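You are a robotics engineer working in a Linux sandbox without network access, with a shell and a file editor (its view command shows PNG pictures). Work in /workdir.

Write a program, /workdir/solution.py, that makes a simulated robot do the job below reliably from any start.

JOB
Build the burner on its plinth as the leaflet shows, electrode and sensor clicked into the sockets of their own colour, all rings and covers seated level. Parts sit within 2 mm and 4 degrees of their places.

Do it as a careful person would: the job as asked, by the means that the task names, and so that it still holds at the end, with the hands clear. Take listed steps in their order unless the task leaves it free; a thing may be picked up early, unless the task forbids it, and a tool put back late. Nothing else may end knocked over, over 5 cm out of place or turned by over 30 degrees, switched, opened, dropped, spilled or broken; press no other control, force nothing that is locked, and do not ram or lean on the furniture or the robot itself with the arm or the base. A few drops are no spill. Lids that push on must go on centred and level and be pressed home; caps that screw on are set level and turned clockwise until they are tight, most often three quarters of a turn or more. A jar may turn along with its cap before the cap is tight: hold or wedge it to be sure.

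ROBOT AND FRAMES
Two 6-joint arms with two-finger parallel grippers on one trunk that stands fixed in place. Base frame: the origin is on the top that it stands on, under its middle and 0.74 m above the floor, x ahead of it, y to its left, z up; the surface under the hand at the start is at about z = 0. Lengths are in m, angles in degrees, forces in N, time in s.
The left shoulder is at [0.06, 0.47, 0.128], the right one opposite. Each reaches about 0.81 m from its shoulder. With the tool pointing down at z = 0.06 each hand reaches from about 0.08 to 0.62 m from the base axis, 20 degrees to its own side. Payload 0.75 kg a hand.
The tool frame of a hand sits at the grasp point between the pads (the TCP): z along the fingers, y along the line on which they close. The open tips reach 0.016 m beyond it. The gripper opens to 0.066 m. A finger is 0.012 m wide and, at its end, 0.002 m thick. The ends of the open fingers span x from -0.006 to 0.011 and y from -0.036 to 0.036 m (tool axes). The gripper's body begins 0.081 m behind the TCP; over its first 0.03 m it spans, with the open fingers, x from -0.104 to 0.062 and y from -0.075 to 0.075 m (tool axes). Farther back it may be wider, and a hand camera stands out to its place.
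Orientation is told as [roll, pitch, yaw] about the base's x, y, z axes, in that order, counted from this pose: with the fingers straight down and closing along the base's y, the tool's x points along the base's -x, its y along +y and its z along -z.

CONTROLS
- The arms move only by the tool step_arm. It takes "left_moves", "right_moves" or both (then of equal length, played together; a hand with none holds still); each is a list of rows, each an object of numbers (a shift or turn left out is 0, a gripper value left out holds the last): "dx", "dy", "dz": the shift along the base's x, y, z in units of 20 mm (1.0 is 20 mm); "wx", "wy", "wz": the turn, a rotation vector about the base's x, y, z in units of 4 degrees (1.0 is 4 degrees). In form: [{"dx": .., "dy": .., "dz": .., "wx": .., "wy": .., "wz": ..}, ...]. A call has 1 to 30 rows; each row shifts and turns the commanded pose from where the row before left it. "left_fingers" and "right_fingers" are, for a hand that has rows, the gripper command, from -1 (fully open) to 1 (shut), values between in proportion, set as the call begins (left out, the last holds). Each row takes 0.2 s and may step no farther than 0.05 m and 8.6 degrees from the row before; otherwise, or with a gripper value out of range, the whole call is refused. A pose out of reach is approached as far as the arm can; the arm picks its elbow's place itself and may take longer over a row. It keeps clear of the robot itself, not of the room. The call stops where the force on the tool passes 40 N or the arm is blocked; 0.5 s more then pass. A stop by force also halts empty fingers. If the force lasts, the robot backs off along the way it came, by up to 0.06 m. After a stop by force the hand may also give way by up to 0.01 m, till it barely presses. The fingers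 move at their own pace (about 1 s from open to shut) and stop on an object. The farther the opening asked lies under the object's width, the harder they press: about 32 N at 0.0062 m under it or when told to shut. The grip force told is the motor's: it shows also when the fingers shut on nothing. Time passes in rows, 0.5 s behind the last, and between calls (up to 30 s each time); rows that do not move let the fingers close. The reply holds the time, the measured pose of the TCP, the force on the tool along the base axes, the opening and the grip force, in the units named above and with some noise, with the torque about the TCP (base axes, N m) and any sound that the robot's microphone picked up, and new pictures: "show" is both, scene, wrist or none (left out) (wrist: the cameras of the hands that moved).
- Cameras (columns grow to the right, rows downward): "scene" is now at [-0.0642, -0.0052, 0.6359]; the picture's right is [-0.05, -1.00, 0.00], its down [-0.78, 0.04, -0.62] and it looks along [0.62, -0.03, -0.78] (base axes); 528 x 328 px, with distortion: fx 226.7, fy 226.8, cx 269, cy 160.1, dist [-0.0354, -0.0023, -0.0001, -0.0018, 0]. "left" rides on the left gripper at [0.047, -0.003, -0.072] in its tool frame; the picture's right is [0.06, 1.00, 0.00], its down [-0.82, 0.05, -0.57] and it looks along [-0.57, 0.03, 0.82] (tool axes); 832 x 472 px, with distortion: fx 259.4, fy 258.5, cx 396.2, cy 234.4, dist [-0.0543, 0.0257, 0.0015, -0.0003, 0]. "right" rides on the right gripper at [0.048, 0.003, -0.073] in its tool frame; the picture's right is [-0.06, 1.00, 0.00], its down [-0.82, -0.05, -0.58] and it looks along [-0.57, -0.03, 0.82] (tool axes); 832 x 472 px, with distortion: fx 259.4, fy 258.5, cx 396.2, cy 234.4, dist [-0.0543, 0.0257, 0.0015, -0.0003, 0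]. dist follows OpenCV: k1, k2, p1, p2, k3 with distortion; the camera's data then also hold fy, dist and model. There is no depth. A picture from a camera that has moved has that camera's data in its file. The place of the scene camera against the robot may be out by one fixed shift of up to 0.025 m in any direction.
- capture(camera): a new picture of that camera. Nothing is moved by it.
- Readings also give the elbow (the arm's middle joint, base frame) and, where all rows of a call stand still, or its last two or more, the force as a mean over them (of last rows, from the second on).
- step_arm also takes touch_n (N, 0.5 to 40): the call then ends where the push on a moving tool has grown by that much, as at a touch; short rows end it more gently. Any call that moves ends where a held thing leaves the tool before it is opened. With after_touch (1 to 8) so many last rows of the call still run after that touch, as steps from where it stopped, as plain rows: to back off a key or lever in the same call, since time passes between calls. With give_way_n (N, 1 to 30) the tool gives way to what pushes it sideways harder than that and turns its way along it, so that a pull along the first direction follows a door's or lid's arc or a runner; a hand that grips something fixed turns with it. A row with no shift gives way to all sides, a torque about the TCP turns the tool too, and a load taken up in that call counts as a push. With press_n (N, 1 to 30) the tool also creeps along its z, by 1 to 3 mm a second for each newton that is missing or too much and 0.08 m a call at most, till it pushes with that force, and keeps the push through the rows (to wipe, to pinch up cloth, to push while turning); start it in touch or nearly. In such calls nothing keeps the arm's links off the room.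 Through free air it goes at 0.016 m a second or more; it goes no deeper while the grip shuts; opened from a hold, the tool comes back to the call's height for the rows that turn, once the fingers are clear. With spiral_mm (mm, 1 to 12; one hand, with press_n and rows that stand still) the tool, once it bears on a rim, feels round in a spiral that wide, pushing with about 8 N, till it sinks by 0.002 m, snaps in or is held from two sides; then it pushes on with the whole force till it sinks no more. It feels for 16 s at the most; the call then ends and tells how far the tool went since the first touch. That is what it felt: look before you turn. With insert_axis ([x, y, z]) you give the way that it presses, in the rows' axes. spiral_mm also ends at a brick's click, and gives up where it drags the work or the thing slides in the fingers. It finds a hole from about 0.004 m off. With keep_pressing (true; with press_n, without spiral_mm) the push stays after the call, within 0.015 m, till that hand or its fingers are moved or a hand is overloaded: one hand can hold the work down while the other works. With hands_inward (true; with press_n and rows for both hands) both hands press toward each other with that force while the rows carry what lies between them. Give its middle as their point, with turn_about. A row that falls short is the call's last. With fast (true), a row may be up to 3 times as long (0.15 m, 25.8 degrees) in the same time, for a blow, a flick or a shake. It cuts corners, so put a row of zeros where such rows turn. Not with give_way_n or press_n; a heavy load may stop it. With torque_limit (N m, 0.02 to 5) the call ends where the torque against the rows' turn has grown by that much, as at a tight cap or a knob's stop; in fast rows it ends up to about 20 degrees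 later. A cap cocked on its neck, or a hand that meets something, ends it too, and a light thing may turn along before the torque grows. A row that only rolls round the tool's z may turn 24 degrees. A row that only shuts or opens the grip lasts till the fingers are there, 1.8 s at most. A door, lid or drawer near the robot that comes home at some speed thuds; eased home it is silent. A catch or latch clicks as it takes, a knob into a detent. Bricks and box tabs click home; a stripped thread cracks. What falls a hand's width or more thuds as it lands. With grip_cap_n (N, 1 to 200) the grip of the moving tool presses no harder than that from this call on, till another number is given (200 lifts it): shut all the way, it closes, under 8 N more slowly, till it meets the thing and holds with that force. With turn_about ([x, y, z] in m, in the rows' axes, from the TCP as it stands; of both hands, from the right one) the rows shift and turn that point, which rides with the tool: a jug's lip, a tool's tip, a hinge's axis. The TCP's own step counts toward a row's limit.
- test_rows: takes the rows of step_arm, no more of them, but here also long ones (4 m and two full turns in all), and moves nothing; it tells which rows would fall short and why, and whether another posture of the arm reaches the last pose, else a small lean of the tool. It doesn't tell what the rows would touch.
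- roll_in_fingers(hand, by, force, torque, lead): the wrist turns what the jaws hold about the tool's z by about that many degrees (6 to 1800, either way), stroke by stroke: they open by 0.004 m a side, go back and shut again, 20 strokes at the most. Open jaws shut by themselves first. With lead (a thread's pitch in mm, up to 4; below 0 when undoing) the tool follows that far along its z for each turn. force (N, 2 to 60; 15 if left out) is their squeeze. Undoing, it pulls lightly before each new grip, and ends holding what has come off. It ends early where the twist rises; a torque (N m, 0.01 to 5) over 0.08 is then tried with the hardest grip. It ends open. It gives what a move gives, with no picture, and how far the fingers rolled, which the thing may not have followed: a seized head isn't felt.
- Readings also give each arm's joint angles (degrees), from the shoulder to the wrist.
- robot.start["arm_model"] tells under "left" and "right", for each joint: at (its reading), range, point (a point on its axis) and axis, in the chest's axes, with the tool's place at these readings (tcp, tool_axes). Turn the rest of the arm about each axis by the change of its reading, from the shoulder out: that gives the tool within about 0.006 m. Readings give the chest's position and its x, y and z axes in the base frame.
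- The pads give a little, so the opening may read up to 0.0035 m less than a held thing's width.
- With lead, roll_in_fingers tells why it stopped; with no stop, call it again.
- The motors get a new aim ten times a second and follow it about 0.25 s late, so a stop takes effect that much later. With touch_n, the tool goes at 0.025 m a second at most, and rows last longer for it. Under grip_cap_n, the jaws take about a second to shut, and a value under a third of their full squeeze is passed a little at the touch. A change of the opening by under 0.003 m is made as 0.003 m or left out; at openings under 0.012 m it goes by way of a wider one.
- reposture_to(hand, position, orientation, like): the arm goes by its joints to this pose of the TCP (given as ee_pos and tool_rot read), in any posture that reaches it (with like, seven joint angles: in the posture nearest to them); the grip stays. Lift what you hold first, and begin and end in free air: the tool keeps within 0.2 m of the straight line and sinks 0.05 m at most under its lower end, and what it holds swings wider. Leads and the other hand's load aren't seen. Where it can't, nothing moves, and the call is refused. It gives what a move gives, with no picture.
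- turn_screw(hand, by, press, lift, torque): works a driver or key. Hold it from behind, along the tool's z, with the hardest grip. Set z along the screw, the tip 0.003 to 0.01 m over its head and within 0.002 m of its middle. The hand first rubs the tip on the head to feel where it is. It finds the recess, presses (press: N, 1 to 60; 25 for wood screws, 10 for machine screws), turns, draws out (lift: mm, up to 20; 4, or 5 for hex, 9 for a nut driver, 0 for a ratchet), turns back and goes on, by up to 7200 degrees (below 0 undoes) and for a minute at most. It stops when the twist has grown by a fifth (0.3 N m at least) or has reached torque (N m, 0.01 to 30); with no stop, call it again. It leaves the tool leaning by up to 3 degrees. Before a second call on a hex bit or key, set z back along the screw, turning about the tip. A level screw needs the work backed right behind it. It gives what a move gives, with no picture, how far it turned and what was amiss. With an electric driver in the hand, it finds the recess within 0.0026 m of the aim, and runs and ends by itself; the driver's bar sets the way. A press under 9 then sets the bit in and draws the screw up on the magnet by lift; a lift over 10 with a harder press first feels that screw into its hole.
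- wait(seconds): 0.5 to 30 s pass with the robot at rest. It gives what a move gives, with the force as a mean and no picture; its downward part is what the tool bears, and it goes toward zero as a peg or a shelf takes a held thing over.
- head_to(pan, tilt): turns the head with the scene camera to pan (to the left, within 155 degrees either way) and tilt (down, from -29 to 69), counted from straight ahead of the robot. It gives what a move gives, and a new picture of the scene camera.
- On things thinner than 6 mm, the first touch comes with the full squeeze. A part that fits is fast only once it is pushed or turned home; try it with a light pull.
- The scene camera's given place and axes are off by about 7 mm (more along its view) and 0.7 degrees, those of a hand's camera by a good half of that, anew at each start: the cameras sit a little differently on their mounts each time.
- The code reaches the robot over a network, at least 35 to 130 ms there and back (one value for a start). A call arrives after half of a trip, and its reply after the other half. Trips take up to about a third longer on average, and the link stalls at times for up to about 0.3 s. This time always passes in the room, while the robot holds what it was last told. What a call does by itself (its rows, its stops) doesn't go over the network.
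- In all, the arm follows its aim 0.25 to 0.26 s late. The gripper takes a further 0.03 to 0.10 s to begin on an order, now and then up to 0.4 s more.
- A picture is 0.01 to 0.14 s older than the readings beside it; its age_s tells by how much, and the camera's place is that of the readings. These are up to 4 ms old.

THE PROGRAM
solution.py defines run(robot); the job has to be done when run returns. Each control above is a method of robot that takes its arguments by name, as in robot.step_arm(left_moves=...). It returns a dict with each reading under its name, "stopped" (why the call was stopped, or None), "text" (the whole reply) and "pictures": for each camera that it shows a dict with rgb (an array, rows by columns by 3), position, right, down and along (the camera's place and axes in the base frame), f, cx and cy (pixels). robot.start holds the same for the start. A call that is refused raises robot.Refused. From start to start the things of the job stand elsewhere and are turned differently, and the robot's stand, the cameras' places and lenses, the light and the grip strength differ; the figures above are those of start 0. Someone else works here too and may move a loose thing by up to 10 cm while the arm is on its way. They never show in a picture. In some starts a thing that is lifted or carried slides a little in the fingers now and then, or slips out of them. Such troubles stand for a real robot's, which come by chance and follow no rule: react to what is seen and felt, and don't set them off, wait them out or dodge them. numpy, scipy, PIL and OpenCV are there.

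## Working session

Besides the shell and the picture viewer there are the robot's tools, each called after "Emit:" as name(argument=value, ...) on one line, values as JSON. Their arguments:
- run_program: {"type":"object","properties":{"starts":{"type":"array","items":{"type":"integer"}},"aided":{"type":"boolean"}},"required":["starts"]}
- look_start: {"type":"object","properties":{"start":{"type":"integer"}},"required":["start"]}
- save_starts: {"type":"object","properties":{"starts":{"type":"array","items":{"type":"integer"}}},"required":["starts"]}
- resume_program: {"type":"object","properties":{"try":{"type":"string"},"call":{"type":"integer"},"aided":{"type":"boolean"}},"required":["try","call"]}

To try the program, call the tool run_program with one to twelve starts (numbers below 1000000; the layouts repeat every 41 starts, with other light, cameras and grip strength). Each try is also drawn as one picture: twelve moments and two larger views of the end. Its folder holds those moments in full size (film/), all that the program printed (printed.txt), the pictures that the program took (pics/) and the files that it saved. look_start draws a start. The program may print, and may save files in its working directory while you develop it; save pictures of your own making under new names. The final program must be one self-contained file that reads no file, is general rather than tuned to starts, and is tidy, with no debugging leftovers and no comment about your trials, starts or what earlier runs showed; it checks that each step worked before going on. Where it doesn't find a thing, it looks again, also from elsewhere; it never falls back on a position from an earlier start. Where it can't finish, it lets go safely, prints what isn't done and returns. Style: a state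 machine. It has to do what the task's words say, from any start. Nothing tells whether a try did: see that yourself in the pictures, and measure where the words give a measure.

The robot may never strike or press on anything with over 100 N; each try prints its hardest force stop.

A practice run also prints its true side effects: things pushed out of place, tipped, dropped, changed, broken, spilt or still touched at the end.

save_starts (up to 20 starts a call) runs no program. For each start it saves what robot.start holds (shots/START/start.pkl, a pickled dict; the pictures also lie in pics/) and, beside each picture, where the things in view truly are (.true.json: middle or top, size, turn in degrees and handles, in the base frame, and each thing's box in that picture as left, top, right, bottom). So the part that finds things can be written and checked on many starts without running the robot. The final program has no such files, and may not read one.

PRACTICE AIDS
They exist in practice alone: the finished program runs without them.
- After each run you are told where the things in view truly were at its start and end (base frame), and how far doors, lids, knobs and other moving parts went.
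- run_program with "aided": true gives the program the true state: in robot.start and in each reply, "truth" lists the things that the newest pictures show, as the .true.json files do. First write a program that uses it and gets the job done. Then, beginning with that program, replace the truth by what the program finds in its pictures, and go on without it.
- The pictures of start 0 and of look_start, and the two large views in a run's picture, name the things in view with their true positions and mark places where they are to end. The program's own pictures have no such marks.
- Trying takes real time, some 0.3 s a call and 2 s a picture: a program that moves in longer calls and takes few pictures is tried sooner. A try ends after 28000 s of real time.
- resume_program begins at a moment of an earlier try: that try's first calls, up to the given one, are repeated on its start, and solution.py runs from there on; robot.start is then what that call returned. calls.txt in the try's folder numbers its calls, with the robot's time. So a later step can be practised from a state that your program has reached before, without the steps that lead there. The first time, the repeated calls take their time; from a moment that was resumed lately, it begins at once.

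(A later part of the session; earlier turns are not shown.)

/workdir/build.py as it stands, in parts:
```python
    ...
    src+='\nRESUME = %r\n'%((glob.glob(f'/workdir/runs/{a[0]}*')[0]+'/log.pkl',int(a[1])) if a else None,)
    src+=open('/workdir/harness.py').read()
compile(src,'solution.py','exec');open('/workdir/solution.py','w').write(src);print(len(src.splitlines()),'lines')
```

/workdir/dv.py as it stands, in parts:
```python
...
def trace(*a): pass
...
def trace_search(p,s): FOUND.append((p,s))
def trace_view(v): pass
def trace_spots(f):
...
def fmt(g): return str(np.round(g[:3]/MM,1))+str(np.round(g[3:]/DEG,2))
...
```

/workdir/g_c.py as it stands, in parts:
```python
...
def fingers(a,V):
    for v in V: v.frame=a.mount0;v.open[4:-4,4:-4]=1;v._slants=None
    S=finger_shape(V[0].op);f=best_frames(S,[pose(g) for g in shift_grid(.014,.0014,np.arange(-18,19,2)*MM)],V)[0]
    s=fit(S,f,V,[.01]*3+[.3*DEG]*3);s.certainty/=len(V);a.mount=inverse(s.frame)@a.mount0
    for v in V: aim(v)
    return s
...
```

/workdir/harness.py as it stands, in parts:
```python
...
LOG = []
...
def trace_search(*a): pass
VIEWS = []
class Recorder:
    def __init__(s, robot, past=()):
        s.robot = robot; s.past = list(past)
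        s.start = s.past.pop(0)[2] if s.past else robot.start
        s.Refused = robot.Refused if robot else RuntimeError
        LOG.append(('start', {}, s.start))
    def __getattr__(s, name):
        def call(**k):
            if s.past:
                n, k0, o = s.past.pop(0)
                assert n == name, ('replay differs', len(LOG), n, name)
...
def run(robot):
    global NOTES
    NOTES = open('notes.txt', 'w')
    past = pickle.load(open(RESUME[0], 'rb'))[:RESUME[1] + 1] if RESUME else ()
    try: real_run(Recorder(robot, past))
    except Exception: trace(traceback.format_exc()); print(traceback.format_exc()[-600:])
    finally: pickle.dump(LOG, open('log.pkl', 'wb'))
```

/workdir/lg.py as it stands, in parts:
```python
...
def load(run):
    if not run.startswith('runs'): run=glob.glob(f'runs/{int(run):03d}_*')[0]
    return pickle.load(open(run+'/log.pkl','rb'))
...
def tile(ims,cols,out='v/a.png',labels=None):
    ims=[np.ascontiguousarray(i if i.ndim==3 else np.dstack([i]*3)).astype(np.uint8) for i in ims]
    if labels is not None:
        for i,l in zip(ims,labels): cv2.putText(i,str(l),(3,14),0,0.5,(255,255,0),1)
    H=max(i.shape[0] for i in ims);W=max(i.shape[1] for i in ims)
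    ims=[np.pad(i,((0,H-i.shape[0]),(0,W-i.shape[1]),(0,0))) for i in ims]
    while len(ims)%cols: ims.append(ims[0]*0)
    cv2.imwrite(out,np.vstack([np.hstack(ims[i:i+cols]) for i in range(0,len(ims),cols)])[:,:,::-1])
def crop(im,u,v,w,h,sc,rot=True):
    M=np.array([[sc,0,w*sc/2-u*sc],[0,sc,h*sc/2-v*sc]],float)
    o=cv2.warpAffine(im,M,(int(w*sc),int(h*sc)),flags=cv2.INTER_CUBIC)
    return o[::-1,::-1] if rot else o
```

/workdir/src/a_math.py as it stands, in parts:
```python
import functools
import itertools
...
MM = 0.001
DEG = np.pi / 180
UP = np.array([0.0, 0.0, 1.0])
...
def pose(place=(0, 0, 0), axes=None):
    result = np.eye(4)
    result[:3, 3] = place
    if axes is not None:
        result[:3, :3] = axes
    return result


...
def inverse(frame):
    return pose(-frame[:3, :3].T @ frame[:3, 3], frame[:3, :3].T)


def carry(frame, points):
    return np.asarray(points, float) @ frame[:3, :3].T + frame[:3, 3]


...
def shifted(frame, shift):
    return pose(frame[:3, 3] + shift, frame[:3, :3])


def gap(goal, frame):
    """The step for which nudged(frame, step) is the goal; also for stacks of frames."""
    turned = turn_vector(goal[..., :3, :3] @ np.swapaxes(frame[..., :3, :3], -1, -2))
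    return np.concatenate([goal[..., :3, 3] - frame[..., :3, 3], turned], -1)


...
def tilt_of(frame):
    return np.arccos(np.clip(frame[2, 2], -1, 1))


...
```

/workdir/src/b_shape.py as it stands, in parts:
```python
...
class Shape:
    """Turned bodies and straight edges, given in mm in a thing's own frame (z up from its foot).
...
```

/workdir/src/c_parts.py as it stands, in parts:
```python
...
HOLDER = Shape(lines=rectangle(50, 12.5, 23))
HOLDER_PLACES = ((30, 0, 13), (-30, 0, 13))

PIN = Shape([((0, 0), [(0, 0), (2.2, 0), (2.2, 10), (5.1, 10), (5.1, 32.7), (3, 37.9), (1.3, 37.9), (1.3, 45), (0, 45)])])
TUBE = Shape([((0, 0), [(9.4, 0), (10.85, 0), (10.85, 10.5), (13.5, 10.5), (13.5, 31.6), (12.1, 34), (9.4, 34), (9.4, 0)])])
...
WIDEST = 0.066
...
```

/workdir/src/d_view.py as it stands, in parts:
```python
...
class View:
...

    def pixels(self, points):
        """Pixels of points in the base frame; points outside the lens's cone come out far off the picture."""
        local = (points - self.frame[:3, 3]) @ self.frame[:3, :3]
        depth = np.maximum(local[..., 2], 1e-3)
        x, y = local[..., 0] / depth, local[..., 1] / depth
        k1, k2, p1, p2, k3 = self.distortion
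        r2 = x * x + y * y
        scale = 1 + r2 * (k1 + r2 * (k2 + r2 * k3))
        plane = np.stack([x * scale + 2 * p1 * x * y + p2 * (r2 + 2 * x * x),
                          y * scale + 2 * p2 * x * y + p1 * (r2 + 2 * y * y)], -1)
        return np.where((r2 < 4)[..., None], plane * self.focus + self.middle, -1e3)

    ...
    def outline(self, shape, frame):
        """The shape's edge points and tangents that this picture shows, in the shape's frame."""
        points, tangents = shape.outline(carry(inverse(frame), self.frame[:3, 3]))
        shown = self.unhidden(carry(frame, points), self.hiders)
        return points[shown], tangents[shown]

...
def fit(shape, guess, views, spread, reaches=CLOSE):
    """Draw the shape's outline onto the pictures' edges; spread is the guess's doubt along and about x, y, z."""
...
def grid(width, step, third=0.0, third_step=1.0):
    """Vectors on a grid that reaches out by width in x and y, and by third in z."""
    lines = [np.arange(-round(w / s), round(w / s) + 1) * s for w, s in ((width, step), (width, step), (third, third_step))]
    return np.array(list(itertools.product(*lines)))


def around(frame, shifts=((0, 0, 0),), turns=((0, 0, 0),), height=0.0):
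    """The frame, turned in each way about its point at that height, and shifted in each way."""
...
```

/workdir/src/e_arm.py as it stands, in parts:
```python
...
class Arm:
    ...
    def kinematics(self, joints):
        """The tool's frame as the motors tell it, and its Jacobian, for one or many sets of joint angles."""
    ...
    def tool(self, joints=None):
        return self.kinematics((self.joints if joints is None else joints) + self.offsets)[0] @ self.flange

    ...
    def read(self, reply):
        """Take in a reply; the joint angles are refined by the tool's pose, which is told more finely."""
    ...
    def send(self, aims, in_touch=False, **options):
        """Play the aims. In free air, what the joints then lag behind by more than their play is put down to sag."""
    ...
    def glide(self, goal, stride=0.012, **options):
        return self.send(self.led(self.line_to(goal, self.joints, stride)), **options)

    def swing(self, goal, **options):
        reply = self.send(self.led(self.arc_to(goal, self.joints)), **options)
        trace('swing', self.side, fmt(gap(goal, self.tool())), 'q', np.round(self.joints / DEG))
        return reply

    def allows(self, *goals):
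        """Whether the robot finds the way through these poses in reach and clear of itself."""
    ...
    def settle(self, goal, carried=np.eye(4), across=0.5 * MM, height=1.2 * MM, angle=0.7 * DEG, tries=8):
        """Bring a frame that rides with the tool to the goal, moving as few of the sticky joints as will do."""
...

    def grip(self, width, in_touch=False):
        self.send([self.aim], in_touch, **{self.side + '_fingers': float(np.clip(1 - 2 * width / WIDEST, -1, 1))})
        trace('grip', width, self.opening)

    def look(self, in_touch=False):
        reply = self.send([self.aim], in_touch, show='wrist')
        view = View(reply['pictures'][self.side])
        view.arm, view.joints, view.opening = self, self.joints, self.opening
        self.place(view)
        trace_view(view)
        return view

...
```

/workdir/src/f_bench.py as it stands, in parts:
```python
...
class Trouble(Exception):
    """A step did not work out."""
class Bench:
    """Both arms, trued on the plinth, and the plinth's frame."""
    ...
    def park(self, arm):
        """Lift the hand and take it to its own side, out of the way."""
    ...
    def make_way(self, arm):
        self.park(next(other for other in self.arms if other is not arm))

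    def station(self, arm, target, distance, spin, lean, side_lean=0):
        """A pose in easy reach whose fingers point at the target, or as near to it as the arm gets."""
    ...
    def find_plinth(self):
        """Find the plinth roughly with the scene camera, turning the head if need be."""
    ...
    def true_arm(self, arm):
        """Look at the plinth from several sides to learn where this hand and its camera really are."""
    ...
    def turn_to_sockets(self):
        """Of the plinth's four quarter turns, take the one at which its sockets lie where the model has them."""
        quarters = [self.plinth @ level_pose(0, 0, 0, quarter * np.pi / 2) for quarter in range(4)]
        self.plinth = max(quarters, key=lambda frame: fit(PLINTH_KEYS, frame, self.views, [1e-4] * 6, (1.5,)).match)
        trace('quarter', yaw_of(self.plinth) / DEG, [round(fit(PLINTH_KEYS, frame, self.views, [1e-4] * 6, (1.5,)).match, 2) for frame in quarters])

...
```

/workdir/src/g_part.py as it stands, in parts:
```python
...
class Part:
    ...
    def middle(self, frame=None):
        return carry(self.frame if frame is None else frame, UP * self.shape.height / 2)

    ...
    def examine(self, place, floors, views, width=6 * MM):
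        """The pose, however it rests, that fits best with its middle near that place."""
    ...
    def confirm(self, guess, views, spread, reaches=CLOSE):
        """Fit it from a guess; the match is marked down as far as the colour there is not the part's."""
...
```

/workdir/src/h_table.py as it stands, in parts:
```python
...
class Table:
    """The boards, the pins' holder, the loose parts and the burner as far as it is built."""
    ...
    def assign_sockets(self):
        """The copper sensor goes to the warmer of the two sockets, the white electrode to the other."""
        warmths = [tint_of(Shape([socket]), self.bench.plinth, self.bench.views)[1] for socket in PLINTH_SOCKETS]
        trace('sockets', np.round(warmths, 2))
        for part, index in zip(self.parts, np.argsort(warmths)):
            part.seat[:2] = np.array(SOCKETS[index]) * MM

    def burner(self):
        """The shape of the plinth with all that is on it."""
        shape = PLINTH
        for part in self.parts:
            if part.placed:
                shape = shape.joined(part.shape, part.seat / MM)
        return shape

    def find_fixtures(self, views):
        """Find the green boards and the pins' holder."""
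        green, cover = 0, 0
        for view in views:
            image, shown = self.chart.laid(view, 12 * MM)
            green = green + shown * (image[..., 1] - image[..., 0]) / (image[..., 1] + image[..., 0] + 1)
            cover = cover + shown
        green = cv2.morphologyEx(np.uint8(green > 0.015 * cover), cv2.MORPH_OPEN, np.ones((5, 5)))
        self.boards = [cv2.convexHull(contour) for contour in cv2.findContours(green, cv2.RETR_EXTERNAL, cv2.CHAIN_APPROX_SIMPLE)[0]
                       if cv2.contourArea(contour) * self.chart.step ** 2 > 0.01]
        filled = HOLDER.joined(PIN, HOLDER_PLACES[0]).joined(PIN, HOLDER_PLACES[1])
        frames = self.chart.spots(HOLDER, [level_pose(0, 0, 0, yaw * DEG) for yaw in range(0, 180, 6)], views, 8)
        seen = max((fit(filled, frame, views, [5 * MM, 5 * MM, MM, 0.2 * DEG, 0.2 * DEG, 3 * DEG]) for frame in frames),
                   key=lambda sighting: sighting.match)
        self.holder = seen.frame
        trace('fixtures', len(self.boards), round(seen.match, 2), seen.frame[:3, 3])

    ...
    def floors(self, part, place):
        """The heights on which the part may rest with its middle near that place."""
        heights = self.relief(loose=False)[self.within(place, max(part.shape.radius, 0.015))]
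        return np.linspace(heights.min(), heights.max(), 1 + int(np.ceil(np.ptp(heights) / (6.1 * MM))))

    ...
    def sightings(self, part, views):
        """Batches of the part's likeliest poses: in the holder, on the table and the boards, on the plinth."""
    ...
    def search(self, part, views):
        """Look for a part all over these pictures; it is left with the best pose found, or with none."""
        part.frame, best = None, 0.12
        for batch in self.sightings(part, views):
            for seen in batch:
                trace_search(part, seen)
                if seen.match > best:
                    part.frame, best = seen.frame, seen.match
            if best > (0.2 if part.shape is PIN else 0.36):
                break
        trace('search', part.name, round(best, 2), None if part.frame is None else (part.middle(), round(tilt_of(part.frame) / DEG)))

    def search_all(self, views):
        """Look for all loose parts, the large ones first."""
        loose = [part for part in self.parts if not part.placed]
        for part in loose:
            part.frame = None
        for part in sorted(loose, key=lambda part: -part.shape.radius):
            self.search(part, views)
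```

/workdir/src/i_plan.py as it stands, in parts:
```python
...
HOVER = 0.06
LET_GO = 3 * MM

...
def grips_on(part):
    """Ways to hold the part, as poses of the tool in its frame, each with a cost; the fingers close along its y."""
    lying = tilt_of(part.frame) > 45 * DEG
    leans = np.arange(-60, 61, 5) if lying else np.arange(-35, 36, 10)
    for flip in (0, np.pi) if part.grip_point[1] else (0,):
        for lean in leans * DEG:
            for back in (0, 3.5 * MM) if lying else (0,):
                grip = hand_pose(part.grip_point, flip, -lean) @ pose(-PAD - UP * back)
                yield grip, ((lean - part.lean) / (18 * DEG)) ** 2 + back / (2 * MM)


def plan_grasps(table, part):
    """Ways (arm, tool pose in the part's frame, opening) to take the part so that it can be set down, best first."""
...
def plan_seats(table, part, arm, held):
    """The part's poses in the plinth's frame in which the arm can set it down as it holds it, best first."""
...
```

```bash
cd /workdir && python3 - <<'E'
p='/workdir/src/d_view.py';s=open(p).read()
s=s.replace("""    def pixels(self, points):""","""    def behind(self, *hiders):
        \"\"\"This picture with things (shape, frame) that hide what lies behind them.\"\"\"
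        view = copy.copy(self)
        view.hiders = list(hiders)
        return view

    def seen_from(self, frame):
        \"\"\"This picture with its camera told in that frame.\"\"\"
        view = copy.copy(self)
        view.frame = inverse(frame) @ self.frame
        return view

    def pixels(self, points):""",1)
open(p,'w').write(s)
p='/workdir/src/a_math.py';s=open(p).read()
s=s.replace("import functools","import copy\nimport functools");open(p,'w').write(s)
p='/workdir/src/c_parts.py';s=open(p).read()
s=s.replace("HOLDER_PLACES = ((30, 0, 13), (-30, 0, 13))\n","HOLDER_PLACES = ((30, 0, 13), (-30, 0, 13))\nHOLDER_TOP = Shape([(place[:2], [(0, 22.5), (12.5, 22.5)]) for place in HOLDER_PLACES])\n");open(p,'w').write(s)
p='/workdir/src/i_plan.py';s=open(p).read()
s=s.replace("np.arange(-35, 36, 10)","np.arange(-30, 31, 6)").replace("LET_GO = 3 * MM","LET_GO = 3.5 * MM");open(p,'w').write(s)
p='/workdir/src/h_table.py';s=open(p).read()
s=s.replace("""    def find_fixtures(self, views):""","""    def cluttered(self, views):
        \"\"\"The pictures with the holder and the burner as things that hide loose parts.\"\"\"
        return [view.behind((HOLDER_TOP, self.holder), (self.burner(), self.bench.plinth)) for view in views]

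    def find_fixtures(self, views):""")
s=s.replace("for batch in self.sightings(part, views):","for batch in self.sightings(part, self.cluttered(views)):")
open(p,'w').write(s)
p='/workdir/src/e_arm.py';s=open(p).read()
s=s.replace("""    def grip(self, width""","""    def press(self, force):
        \"\"\"Aim the soft joints so far past where they stand that the tool bears down with that force.\"\"\"
        torques = self.kinematics(self.joints)[1][:3].T @ (-force * UP)
        step = torques / self.STIFFNESS
        goal = self.joints + step + self.PLAY * np.clip(step / (0.2 * DEG), -1, 1)
        return self.send([self.aim + (goal - self.aim) * share for share in (0.25, 0.5, 0.75, 1, 1)], in_touch=True)

    def relax(self):
        self.send([(self.aim + self.joints) / 2, self.joints], in_touch=True)

    def grip(self, width""")
open(p,'w').write(s)
E
cat > src/j_job.py <<'E'


# ---------------------------------------------------------------- the job

class Job:
    """The state machine: each state is a method that returns the next one, or raises Trouble."""

    def __init__(self, robot):
        self.robot = robot
        self.bench = Bench(robot)
        self.table = Table(self.bench)
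        self.part = self.arm = None
        self.held = None
        self.seat = None
        self.plinth = None

    def run(self):
        state = self.calibrate
        while state:
            trace('==', state.__name__, self.part and self.part.name)
            try:
                state = state()
            except Trouble as trouble:
                trace('TROUBLE', trouble)
                print(trouble)
                return

    def calibrate(self):
        self.bench.find_plinth()
        for arm in self.bench.arms:
            self.bench.true_arm(arm)
        self.bench.turn_to_sockets()
        self.table.assign_sockets()
        return self.survey

    def survey(self):
        views = [view for arm in self.bench.arms for view in self.bench.survey(arm)]
        self.table.find_fixtures(views)
        self.table.search_all(views)
        return self.choose

    def choose(self):
        self.part = next((part for part in self.table.parts if not part.placed), None)
        return self.inspect if self.part else self.finish

    def inspect(self):
        """Measure how the part lies, from two sides."""
        part, bench = self.part, self.bench
        if part.frame is None:
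            raise Trouble('it was not found')
        self.arm = arm = plan_grasps(self.table, part)[0][0]
        bench.make_way(arm)
        place, views = part.middle(), []
        for side_lean in (18, -18):
            goal = bench.station(arm, place, 0.085, 0, 8, side_lean)
            if arm.allows(goal):
                arm.swing(goal, **arm.fingers(WIDEST))
                views.append(arm.look())
        views = self.table.cluttered(views)
        seen = part.examine(place, self.table.floors(part, place), views, 9 * MM)
        trace('inspect', round(seen.match, 2), seen.tint, (part.middle(seen.frame) - place) / MM, seen.frame[:3, 3], round(tilt_of(seen.frame) / DEG, 1))
        trace_draw(views, part.shape, seen.frame)
        if seen.match < 0.25:
            raise Trouble('it is not where it was seen')
        part.frame = seen.frame
        return self.grasp

    def grasp(self):
        part = self.part
        back = pose(-UP * (part.shape.height - part.grip_point[2] + 12 * MM))
        for arm, grip, opening in plan_grasps(self.table, part)[:12]:
            goal = part.frame @ grip
            if arm.allows(shifted(goal @ back, UP * 0.035), goal):
                break
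        else:
            raise Trouble('it is out of reach')
        self.arm = arm
        self.bench.make_way(arm)
        arm.swing(shifted(goal @ back, UP * 0.035), **arm.fingers(opening))
        arm.glide(goal @ back)
        views = self.table.cluttered([arm.look()])
        seen = part.confirm(part.frame, views, [1.5 * MM, 1.5 * MM, 0.5 * MM] + [DEG] * 3)
        trace('last look', round(seen.match, 2), seen.tint, fmt(gap(seen.frame, part.frame)))
        trace_draw(views, part.shape, seen.frame)
        if seen.match < 0.22:
            raise Trouble('it was moved')
        part.frame = seen.frame
        goal = part.frame @ grip
        arm.settle(goal @ back, across=MM, height=3 * MM, angle=1.5 * DEG)
        arm.glide(goal, 6 * MM)
        arm.settle(goal, across=0.7 * MM, angle=1.2 * DEG)
        self.held = inverse(arm.tool()) @ part.frame
        arm.grip(0, in_touch=True)
        self.check_hold()
        return self.lift

    def check_hold(self):
        if not -4 * MM < self.arm.opening - self.part.width < 3 * MM:
            raise Trouble('it is not between the fingers')

    def travel_height(self):
        return max(self.table.burner().height, 0.058) + 0.025

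    def lift(self):
        arm = self.arm
        start = arm.tool()
        arm.glide(shifted(start, UP * 0.015), 4 * MM, in_touch=True)
        arm.glide(shifted(start, UP * (self.travel_height() - self.part.frame[2, 3])))
        self.check_hold()
        self.measure_hold(arm.look())
        return self.bring

    def measure_hold(self, view):
        """Measure how the part sits in the fingers."""
        views = [view.seen_from(self.arm.tool(view.joints))]
        slides = around(self.held, grid(6 * MM, MM)[6::13, [0, 1, 2]][:, None] + grid(0, 1, 6 * MM, MM)[None], height=self.part.grip_point[2]) if 0 else None
        seen = fit(self.part.shape, self.held, views, [2 * MM, MM, 2 * MM] + [3 * DEG] * 3)
        trace('hold', round(seen.match, 2), seen.count, fmt(gap(seen.frame, self.held)))
        trace_draw(views, self.part.shape, seen.frame)
        self.held = seen.frame

    def measure_plinth(self, view, in_the_way):
        seen = fit(self.table.burner(), self.plinth, [view.behind(in_the_way)], [3 * MM, 3 * MM, MM] + [0.5 * DEG] * 3)
        trace('plinth', round(seen.match, 2), seen.count, fmt(gap(seen.frame, self.plinth)))
        trace_draw([view.behind(in_the_way)], self.table.burner(), seen.frame, self.seat[:3, 3])
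        if seen.match < 0.25:
            raise Trouble('the plinth was moved')
        self.plinth = seen.frame

    def target(self, height):
        """The part's pose straight over its seat, with its foot at that height."""
        return self.plinth @ shifted(self.seat, UP * (height - self.seat[2, 3]))

    def tool_at(self, height):
        return self.target(height) @ inverse(self.held)

    def offset(self):
        """The held part's pose against its seat, in the plinth's axes."""
        return gap(inverse(self.plinth) @ self.arm.tool() @ self.held, self.seat)

    def bring(self):
        arm, part = self.arm, self.part
        self.plinth = self.bench.plinth
        for self.seat in plan_seats(self.table, part, arm, self.held)[:36:3]:
            if arm.allows(self.tool_at(self.travel_height()), self.tool_at(part.seat[2])):
                break
        else:
            raise Trouble('its place is out of reach')
        arm.swing(self.tool_at(self.travel_height()))
        self.check_hold()
        return self.align

    def look_at_both(self):
        view = self.arm.look()
        self.check_hold()
        self.measure_hold(view)
        self.measure_plinth(view, (self.part.shape, self.arm.tool() @ self.held))

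    def align(self):
        arm, part = self.arm, self.part
        self.look_at_both()
        arm.glide(self.tool_at(part.entry + 12 * MM))
        arm.glide(self.tool_at(part.entry + 5 * MM), 4 * MM)
        self.look_at_both()
        arm.settle(self.target(part.entry + 2.5 * MM), self.held, across=0.4 * MM)
        self.look_at_both()
        trace('aligned', fmt(self.offset()))
        return self.insert

    def insert(self):
        arm, part = self.arm, self.part
        reply = arm.glide(self.tool_at(part.seat[2] - 3 * MM), 2 * MM, in_touch=True)
        trace('inserted', fmt(self.offset()), arm.force, [l for l in reply['text'].split('\n') if 'ound' in l])
        if part.shape is PIN:
            for force in (6, 12, 18, 24):
                reply = arm.press(force)
                trace('pressed', force, fmt(self.offset()), arm.force, [l for l in reply['text'].split('\n') if 'ound' in l])
                if 'click' in reply['text']:
                    break
        trace_(self.measure_hold(arm.look(in_touch=True)))
        trace('in', fmt(self.offset()))
        arm.relax()
        trace('relaxed', fmt(self.offset()), arm.force)
        return self.release

    def release(self):
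        arm, part = self.arm, self.part
        arm.grip(part.width + 2 * LET_GO, in_touch=True)
        trace('let go', fmt(self.offset()), arm.force)
        arm.glide(arm.tool() @ pose(-UP * (part.shape.height - part.grip_point[2] + 15 * MM)), 6 * MM)
        self.held = None
        return self.verify

    def verify(self):
        arm, part = self.arm, self.part
        arm.glide(shifted(arm.tool(), UP * 0.025), **arm.fingers(WIDEST))
        view = arm.look()
        self.measure_plinth(view, (part.shape, self.plinth @ self.seat))
        views = [view.behind((self.table.burner(), self.plinth))]
        seen = part.confirm(self.plinth @ self.seat, views, [2 * MM] * 3 + [3 * DEG] * 3)
        trace('verify', round(seen.match, 2), seen.tint, fmt(gap(inverse(self.plinth) @ seen.frame, self.seat)))
        trace_draw(views, part.shape, seen.frame)
        part.placed = True
        return self.choose

    def finish(self):
        for arm in self.bench.arms:
            self.bench.park(arm)


def run(robot):
    Job(robot).run()
E
python3 - <<'E'
p='/workdir/src/j_job.py';s=open(p).read()
s=''.join(l for l in s.splitlines(True) if 'slides = ' not in l);open(p,'w').write(s)
p='/workdir/src/e_arm.py';s=open(p).read()
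s=s.replace("""    def grip(self, width, in_touch=False):
        self.send([self.aim], in_touch, **{self.side + '_fingers': float(np.clip(1 - 2 * width / WIDEST, -1, 1))})""","""    def fingers(self, width):
        return {self.side + '_fingers': float(np.clip(1 - 2 * width / WIDEST, -1, 1))}

    def grip(self, width, in_touch=False):
        self.send([self.aim], in_touch, **self.fingers(width))""")
open(p,'w').write(s)
p='/workdir/harness.py';s=open(p).read()
s=s.replace("VIEWS = []\n","""VIEWS = []
def trace_(*a): pass
DRAWN = []
def trace_draw(views, shape, frame, at=None):
    for v in views:
        if not hasattr(v, 'call'): continue
        pts = v.pixels(carry(frame, v.outline(shape, frame)[0]))
        centre = carry(frame, UP * shape.height / 2 if at is None else at)
        size = 0.03 if at is not None else max(shape.radius * 1.25, shape.height * 0.7)
        DRAWN.append((v.call, v.arm.side, np.float32(pts), v.pixels(centre), size * 259 / np.linalg.norm(centre - v.frame[:3, 3])))
""")
s=s.replace("finally: pickle.dump(LOG, open('log.pkl', 'wb'))","finally: pickle.dump(LOG, open('log.pkl', 'wb')); pickle.dump(DRAWN, open('drawn.pkl', 'wb'))")
open(p,'w').write(s)
p='/workdir/dv.py';s=open(p).read()
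s=s.replace("def trace_view","def trace_draw(*a): pass\ndef trace_(*a): pass\ndef trace_view");open(p,'w').write(s)
E
cat > sh.py <<'E'
# sh.py run start first last [cols] : overlays drawn by the program between these calls
import sys,pickle,glob,numpy as np,cv2
from lg import tile,crop
d=f'runs/{int(sys.argv[1]):03d}_start{sys.argv[2]}';L=pickle.load(open(d+'/log.pkl','rb'));D=pickle.load(open(d+'/drawn.pkl','rb'))
a,b=int(sys.argv[3]),int(sys.argv[4]);cols=int(sys.argv[5]) if len(sys.argv)>5 else 4;W=1760//cols;ims=[];lab=[]
for call,side,pts,c,r in D:
    if a<=call<=b:
        w=2*r*1.15;sc=W/w;im=L[call][2]['pictures'][side]['rgb']
        im=np.ascontiguousarray((255*(crop(np.float32(im),*c,w,w,sc,False).clip(0,255)/255)**.65).astype(np.uint8))
        for p in pts: cv2.circle(im,tuple(int(x) for x in (p-c+w/2)*sc*16),12,(0,255,255),-1,cv2.LINE_AA,4)
        ims.append(im[::-1,::-1]);lab.append(call)
tile(ims,cols,labels=lab)
E
python3 build.py dev
```

```text
1394 lines
```

Emit:
run_program(starts=[0,34])

```text
start 0: the program ran to its end; ended at 243 s after 179 calls; force stops 4, the hardest at 53 N; side effects: none; picture: runs/015_start0/film.png
truly, at the start (base frame, m): burner plinth middle [0.336, -0.032, 0.023], turned 89.0 degrees; mixing tube middle [0.157, 0.085, 0.017], turned 160.0 degrees; spoked burner head middle [0.471, 0.287, 0.023], turned -162.0 degrees; brass flame ring middle [0.305, 0.312, 0.019], turned 165.0 degrees; black cover ring middle [0.411, -0.289, 0.019], turned -169.0 degrees; small brass crown middle [0.374, -0.48, 0.01], turned -22.0 degrees; small black cover middle [0.25, -0.24, 0.02], turned -90.0 degrees; spark electrode middle [0.435, -0.385, 0.036], turned -90.0 degrees; flame sensor middle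 [0.375, -0.385, 0.036], turned -90.0 degrees; burner leaflet middle [0.605, -0.02, 0.133], turned -90.0 degrees; burner ring board middle [0.34, 0.26, 0.006], turned -90.0 degrees; burner parts board middle [0.34, -0.3, 0.012], turned -90.0 degrees; teal t-shirt middle [0.246, -0.648, 0.022], its own corners (two of the hem, then the upper outer ends) [[0.269, -0.698, 0.003], [0.24, -0.644, 0.002], [0.307, -0.615, 0.001], [0.131, -0.692, 0.001]], the middle of its top edge [0.21, -0.603, 0.002], 22% lying open
truly, at the end (base frame, m): burner plinth middle [0.335, -0.033, 0.023], turned 89.0 degrees; mixing tube middle [0.157, 0.085, 0.017], turned 160.0 degrees; spoked burner head middle [0.471, 0.287, 0.023], turned -162.0 degrees; brass flame ring middle [0.305, 0.312, 0.019], turned 165.0 degrees; black cover ring middle [0.411, -0.289, 0.019], turned -169.0 degrees; small brass crown middle [0.374, -0.48, 0.01], turned -22.0 degrees; small black cover middle [0.25, -0.24, 0.02], turned -90.0 degrees; spark electrode middle [0.335, -0.065, 0.056], turned -63.0 degrees; burner ring board middle [0.34, 0.26, 0.006], turned -90.0 degrees; burner parts board middle [0.34, -0.3, 0.012], turned -90.0 degrees; burner leaflet middle [0.605, -0.02, 0.133], turned -90.0 degrees
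it is out of reach

start 34: the program ran to its end; ended at 232 s after 163 calls; force stops 4, the hardest at 47 N; side effects: none; picture: runs/015_start34/film.png
truly, at the start (base frame, m): burner plinth middle [0.3, -0.02, 0.023], turned -90.0 degrees; mixing tube middle [0.152, 0.089, 0.017], turned -50.0 degrees; spoked burner head middle [0.41, 0.2, 0.023], turned -50.0 degrees; brass flame ring middle [0.351, 0.407, 0.018], turned 146.0 degrees; black cover ring middle [0.38, -0.277, 0.019], turned -32.0 degrees; small brass crown middle [0.464, -0.467, 0.01], turned -81.0 degrees; small black cover middle [0.152, -0.268, 0.008], turned 161.0 degrees; spark electrode middle [0.435, -0.385, 0.036], turned -90.0 degrees; flame sensor middle [0.375, -0.385, 0.036], turned -90.0 degrees; burner parts board middle [0.34, -0.3, 0.012], turned -90.0 degrees; burner ring board middle [0.34, 0.26, 0.006], turned -90.0 degrees; burner leaflet middle [0.613, -0.035, 0.133], turned -89.0 degrees
truly, at the end (base frame, m): burner plinth middle [0.3, -0.02, 0.023], turned -90.0 degrees; mixing tube middle [0.152, 0.089, 0.017], turned -50.0 degrees; spoked burner head middle [0.41, 0.2, 0.023], turned -50.0 degrees; brass flame ring middle [0.351, 0.407, 0.018], turned 146.0 degrees; black cover ring middle [0.38, -0.277, 0.019], turned -32.0 degrees; small brass crown middle [0.464, -0.467, 0.01], turned -81.0 degrees; small black cover middle [0.152, -0.268, 0.008], turned 161.0 degrees; spark electrode middle [0.3, 0.013, 0.056], turned -35.0 degrees; flame sensor middle [0.319, -0.048, 0.036], turned -34.0 degrees; burner ring board middle [0.34, 0.26, 0.006], turned -90.0 degrees; burner parts board middle [0.34, -0.3, 0.012], turned -90.0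 degrees; burner leaflet middle [0.613, -0.035, 0.133], turned -89.0 degrees
it is out of reach
```

```bash
cd /workdir && sed -n '/== survey/,$p' runs/015_start0/notes.txt | grep -v swing | cut -c1-260
```

```text
41 71.5 == survey None
68 106.6 fixtures 3 0.46 [ 0.409 -0.378 -0.001]
68 106.6 search black ring 0.59 (array([ 0.414, -0.281,  0.018]), 1)
68 106.6 search spoked head 0.4 (array([0.469, 0.296, 0.02 ]), 2)
68 106.6 search brass ring 0.46 (array([0.299, 0.319, 0.022]), 1)
68 106.6 search black cover 0.51 (array([ 0.252, -0.234,  0.021]), 4)
68 106.6 search brass crown 0.52 (array([ 0.379, -0.474,  0.009]), 2)
68 106.6 search mixing tube 0.44 (array([0.155, 0.088, 0.02 ]), 2)
68 106.6 search spark electrode 0.38 (array([ 0.439, -0.378,  0.035]), 0)
68 106.6 search flame sensor 0.48 (array([ 0.379, -0.379,  0.035]), 1)
68 106.6 == choose None
68 106.6 == inspect spark electrode
68 106.6 plans [(1.5, 'right', 12, 24), (1.5, 'right', 12, 24), (1.5, 'right', 12, 24), (1.7, 'right', 18, 24)]
74 134.0 inspect 0.51 [1.28 0.27] [-0.167  0.183  2.564] [ 0.439 -0.378  0.015] 0.8
74 134.0 == grasp spark electrode
74 134.0 plans [(1.5, 'right', 12, 24), (1.5, 'right', 12, 24), (1.5, 'right', 12, 24), (1.7, 'right', 18, 24)]
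78 139.5 last look 0.57 [1.78 0.25] [ 0.4  0.3 -0.1][ 0.55 -0.23  0.01]
84 144.2 settle [2.8, 1.1, 1.8, 1.3, 1.2, 1.4, 0.7] [0.6 0.2 2.2][-0.12 -0.16  0.07]
86 146.9 settle [1.9, 1.0] [ 0.6 -0.4  0.3][ 0.33 -0.15 -0.27]
87 147.9 grip 0 0.0086
87 147.9 == lift spark electrode
90 151.8 hold 0.29 70 [ 1.7  0.  -1.5][ 0.92  1.98 -0.2 ]
90 151.8 == bring spark electrode
90 151.8 seats [0.2 0.2 0.2]
92 155.3 == align spark electrode
93 156.0 hold 0.33 71 [ 0.5  0.1 -0.7][-0.17  0.09  0.04]
93 156.0 plinth 0.67 522 [ 0.1 -0.2  0.3][-0.11 -0.13 -0.05]
96 158.7 hold 0.35 72 [ 0.6  0.2 -0.3][-0.24  0.53  0.06]
96 158.7 plinth 0.61 425 [ 0.1 -0.2  0. ][-0.05  0.   -0.06]
104 165.2 settle [3.1, 2.2, 1.9, 1.8, 1.2, 1.1, 1.2, 1.4, 1.6] [ 0.6 -0.3  0.5][ 0.43 -0.82  0.05]
105 165.9 hold 0.23 72 [-0.1  0.9  0.7][-1.37 -0.12  0.36]
105 165.9 plinth 0.61 399 [-0.2  0.3  0.2][ 0.09 -0.03  0.  ]
105 165.9 aligned [ 0.7  1.1 11.1][ 2.06 -0.28 -0.08]
105 165.9 == insert spark electrode
106 168.2 inserted [-0.3  0.3  1.8][-0.28 -0.13 -0.21] [ 2.3  3.7 17. ] []
107 169.7 pressed 6 [-0.4  0.2  1.5][-0.38 -0.32 -0.32] [ 7.  11.4 23.8] []
108 171.3 pressed 12 [-1.4  0.7 -0.5][-0.31 -0.25 -0.38] [ 6.7  9.1 25. ] []
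109 173.0 !! stopped in row 5 (right hand): the force on the tool passed its limit at 40 N (the readings are from after the stop); the commanded pose is now the measured one ['stops so far: 1, the hardest at 40 N', 'stopped in row 5 (right hand): the force on 
109 173.0 pressed 18 [-2.6  1.7 -4.4][-0.   -0.21 -0.51] [-3.6 -4.7 -2.8] []
110 174.4 !! stopped in row 5 (right hand): the force on the tool passed its limit at 53 N (the readings are from after the stop); the commanded pose is now the measured one ['heard: pop', 'stops so far: 2, the hardest at 53 N', 'stopped in row 5 (right hand):
110 174.4 pressed 24 [-2.8  1.9 -4.5][ 0.   -0.43 -0.65] [-5.2 -6.5 -2.3] []
111 175.2 hold 0.2 70 [-0.2  0.3  0.1][-0.34 -0.39  0.09]
111 175.2 in [-2.4  2.1 -4.4][ 0.12 -0.93 -0.65]
112 176.2 relaxed [-2.3  2.  -4.2][ 0.09 -0.98 -0.65] [-0.6 -2.4 -1.1]
112 176.2 == release spark electrode
113 177.2 grip 0.0172 0.0176
113 177.2 let go [-2.1  1.9 -4.1][ 0.07 -1.   -0.65] [ 0.1 -0.9  0.1]
114 179.1 == verify spark electrode
116 181.1 plinth 0.67 699 [-0.2 -0.  -0.3][-0.04 -0.03  0.07]
116 181.1 verify 0.5 [1.07 0.21] [ 0.3 -0.3 -0.7][-0.03 -0.29  0.  ]
116 181.1 == choose spark electrode
116 181.1 == inspect flame sensor
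116 181.1 plans [(1.7, 'right', 12, 24), (1.7, 'right', 12, 24), (1.7, 'right', 12, 24), (1.9, 'right', 6, 24)]
122 189.6 inspect 0.49 [0.68 0.66] [-0.029  0.231  2.013] [ 0.379 -0.378  0.014] 1.2
122 189.6 == grasp flame sensor
122 189.6 plans [(1.7, 'right', 12, 24), (1.7, 'right', 12, 24), (1.7, 'right', 12, 24), (1.9, 'right', 6, 24)]
126 195.4 last look 0.59 [0.91 0.67] [ 0.4  0.4 -0.1][ 0.73 -0.16  0.01]
128 197.1 settle [2.0, 1.5, 0.3] [-0.1 -0.2 -0. ][-0.17  0.47 -0.13]
135 203.7 settle [4.6, 1.7, 1.4, 4.1, 1.5, 1.0, 0.6] [-0.  -0.4 -0.6][-0.48  0.43 -0.04]
136 204.9 grip 0 0.0086
136 204.9 == lift flame sensor
139 208.8 hold 0.47 71 [0.5 0.8 0.5][-0.5   0.55  0.11]
139 208.8 == bring flame sensor
139 208.8 seats [0.2 0.2 0.2]
141 212.5 == align flame sensor
142 213.3 hold 0.54 71 [-0.2 -0.1  0.5][ 0.06  0.02 -0.01]
142 213.3 plinth 0.6 710 [ 0.2 -0.2 -0.2][ 0.01 -0.21 -0.03]
145 216.3 hold 0.46 70 [ 0.1  0.2 -0.3][-0.18  0.02  0.04]
145 216.3 plinth 0.52 526 [-0.  -0.1  0.2][-0.09  0.03 -0.05]
151 221.2 settle [4.3, 3.7, 2.8, 2.2, 3.5, 1.3, 0.8] [-0.1  0.3 -0.5][0.02 0.03 0.04]
152 221.9 hold 0.53 71 [-0.2 -0.6  0.7][ 0.9   0.36 -0.21]
152 221.9 plinth 0.53 556 [ 0.1 -0.1 -0.1][ 0.03 -0.01  0.02]
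152 221.9 aligned [-0.1 -0.8 12.7][-0.75  0.72 -0.07]
152 221.9 == insert flame sensor
153 224.2 inserted [ 1.  -0.4  0.3][-0.02 -0.41 -0.19] [-0.3  3.   8.1] []
154 225.7 pressed 6 [ 1.3 -0.6 -0.8][ 0.13 -0.78 -0.28] [ 1.9  3.6 13.5] []
155 227.3 pressed 12 [-1.5  0.8 -7. ][ 0.42 -0.58 -0.3 ] [ 5.9  8.9 22.4] []
156 228.6 !! stopped in row 4 (right hand): the force on the tool passed its limit at 40 N (the readings are from after the stop); the commanded pose is now the measured one ['stops so far: 3, the hardest at 53 N', 'stopped in row 4 (right hand): the force on 
156 228.6 pressed 18 [-1.3  1.  -7.3][ 0.42 -0.9  -0.19] [-3.9 -5.3 -4.9] []
157 230.1 !! stopped in row 5 (right hand): the force on the tool passed its limit at 47 N (the readings are from after the stop); the commanded pose is now the measured one ['stops so far: 4, the hardest at 53 N', 'stopped in row 5 (right hand): the force on 
157 230.1 pressed 24 [-1.7  1.1 -7.3][ 0.47 -1.13 -0.15] [-5.1 -7.7 -4.9] []
158 230.9 hold 0.26 69 [-0.4  0.3 -0.5][-0.41 -1.15  0.09]
158 230.9 in [-1.5  1.1 -6.8][ 0.3  -2.29 -0.02]
159 231.9 relaxed [-1.5  1.1 -6.7][ 0.23 -2.25 -0.04] [ 1.5  3.1 -1.9]
159 231.9 == release flame sensor
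160 232.9 grip 0.0172 0.0176
160 232.9 let go [-1.4  1.2 -6.6][ 0.16 -2.23 -0.05] [ 1.3  2.2 -1.4]
161 234.9 == verify flame sensor
163 236.9 plinth 0.65 771 [-0.5 -0.1 -0.1][ 0.03 -0.03  0.18]
163 236.9 verify 0.57 [0.65 0.57] [ 0.9 -0.4 -1.1][-0.19 -0.47 -0.  ]
163 236.9 == choose flame sensor
163 236.9 == inspect mixing tube
163 236.9 plans [(1.2, 'right', 12, 41), (1.2, 'right', 12, 41), (1.3, 'right', 12, 41), (1.5, 'left', 12, 41)]
167 240.7 allows right hand would fall short: row 4, 5, 6, 7 (row 4: the arm would meet the robot's body; short by 0.009 m and 7.0 degrees; no clear posture reaches the last pose from here)
167 240.7 inspect 0.71 [1.2  0.47] [ 0.018  1.839 -4.972] [ 0.155  0.09  -0.002] 0.7
167 240.7 == grasp mixing tube
167 240.7 plans [(1.3, 'right', 12, 41), (1.3, 'right', 12, 41), (1.3, 'right', 12, 41), (1.6, 'right', 6, 41)]
168 240.7 allows right hand would fall short: row 4, 7 (row 4: the arm would meet the robot's body; short by 0.007 m and 5.0 degrees; no clear posture reaches the last pose from here; it does with the tool turned by [-1.0, 15.0, 3.0] degrees about the base axe
169 240.7 allows right hand would fall short: row 3, 4, 7 (row 3: the arm would meet the robot's body; short by 0.003 m and 2.0 degrees; no clear posture reaches the last pose from here; it does with the tool turned by [1.0, 15.0, 3.0] degrees about the base a
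170 240.7 allows right hand would fall short: row 3, 4, 7 (row 3: the arm would meet the robot's body; short by 0.004 m and 3.0 degrees; no clear posture reaches the last pose from here; it does with the tool turned by [3.0, 14.0, 3.0] degrees about the base a
171 240.7 allows right hand would fall short: row 4, 7 (row 4: the arm would meet the robot's body; short by 0.007 m and 5.0 degrees; no clear posture reaches the last pose from here; it does with the tool turned by [10.0, 11.0, 2.0] degrees about the base axe
172 240.7 allows right hand would fall short: row 3, 4, 7 (row 3: the arm would meet the robot's body; short by 0.003 m and 2.0 degrees; no clear posture reaches the last pose from here; it does with the tool turned by [1.0, 15.0, 2.0] degrees about the base a
173 240.7 allows right hand would fall short: row 3, 4 (row 3: the arm would meet the robot's body; short by 0.004 m and 3.0 degrees; no clear posture reaches the last pose from here; it does with the tool turned by [3.0, 15.0, 2.0] degrees about the base axes
174 240.7 allows left hand would fall short: row 11, 12, 13, 14, 15, 16, 17 (row 11: the arm would meet the other arm; short by 0.024 m and 4.0 degrees; no clear posture reaches the last pose from here; it does with the tool turned by [-14.0, 5.0, -1.0] degree
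175 240.7 allows left hand would fall short: row 11, 12, 13, 14, 15, 16, 17 (row 11: the arm would meet the other arm; short by 0.03 m and 5.0 degrees; no clear posture reaches the last pose from here; it does with the tool turned by [-27.0, 14.0, -3.0] degree
176 240.7 allows right hand would fall short: row 5, 7, 8 (row 5: the arm would meet the robot's body; short by 0.005 m and 4.0 degrees; no clear posture reaches the last pose from here; it does with the tool turned by [-1.0, 14.0, 5.0] degrees about the base 
177 240.7 allows left hand would fall short: row 11, 12, 13, 14, 15, 16, 17 (row 11: the arm would meet the other arm; short by 0.037 m and 7.0 degrees; no clear posture reaches the last pose from here; it does with the tool turned by [-15.0, -3.0, 0.0] degree
178 240.7 allows right hand would fall short: row 4, 5, 7, 8 (row 4: the arm would meet the robot's body; short by 0.005 m and 4.0 degrees; no clear posture reaches the last pose from here; it does with the tool turned by [1.0, 14.0, 5.0] degrees about the bas
179 240.7 allows left hand would fall short: row 12, 13, 14, 15, 16, 17 (row 12: the arm would meet the other arm; short by 0.025 m and 2.0 degrees; no clear posture reaches the last pose from here; it does with the tool turned by [-12.0, 8.0, -4.0] degrees ab
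179 240.7 TROUBLE it is out of reach
```

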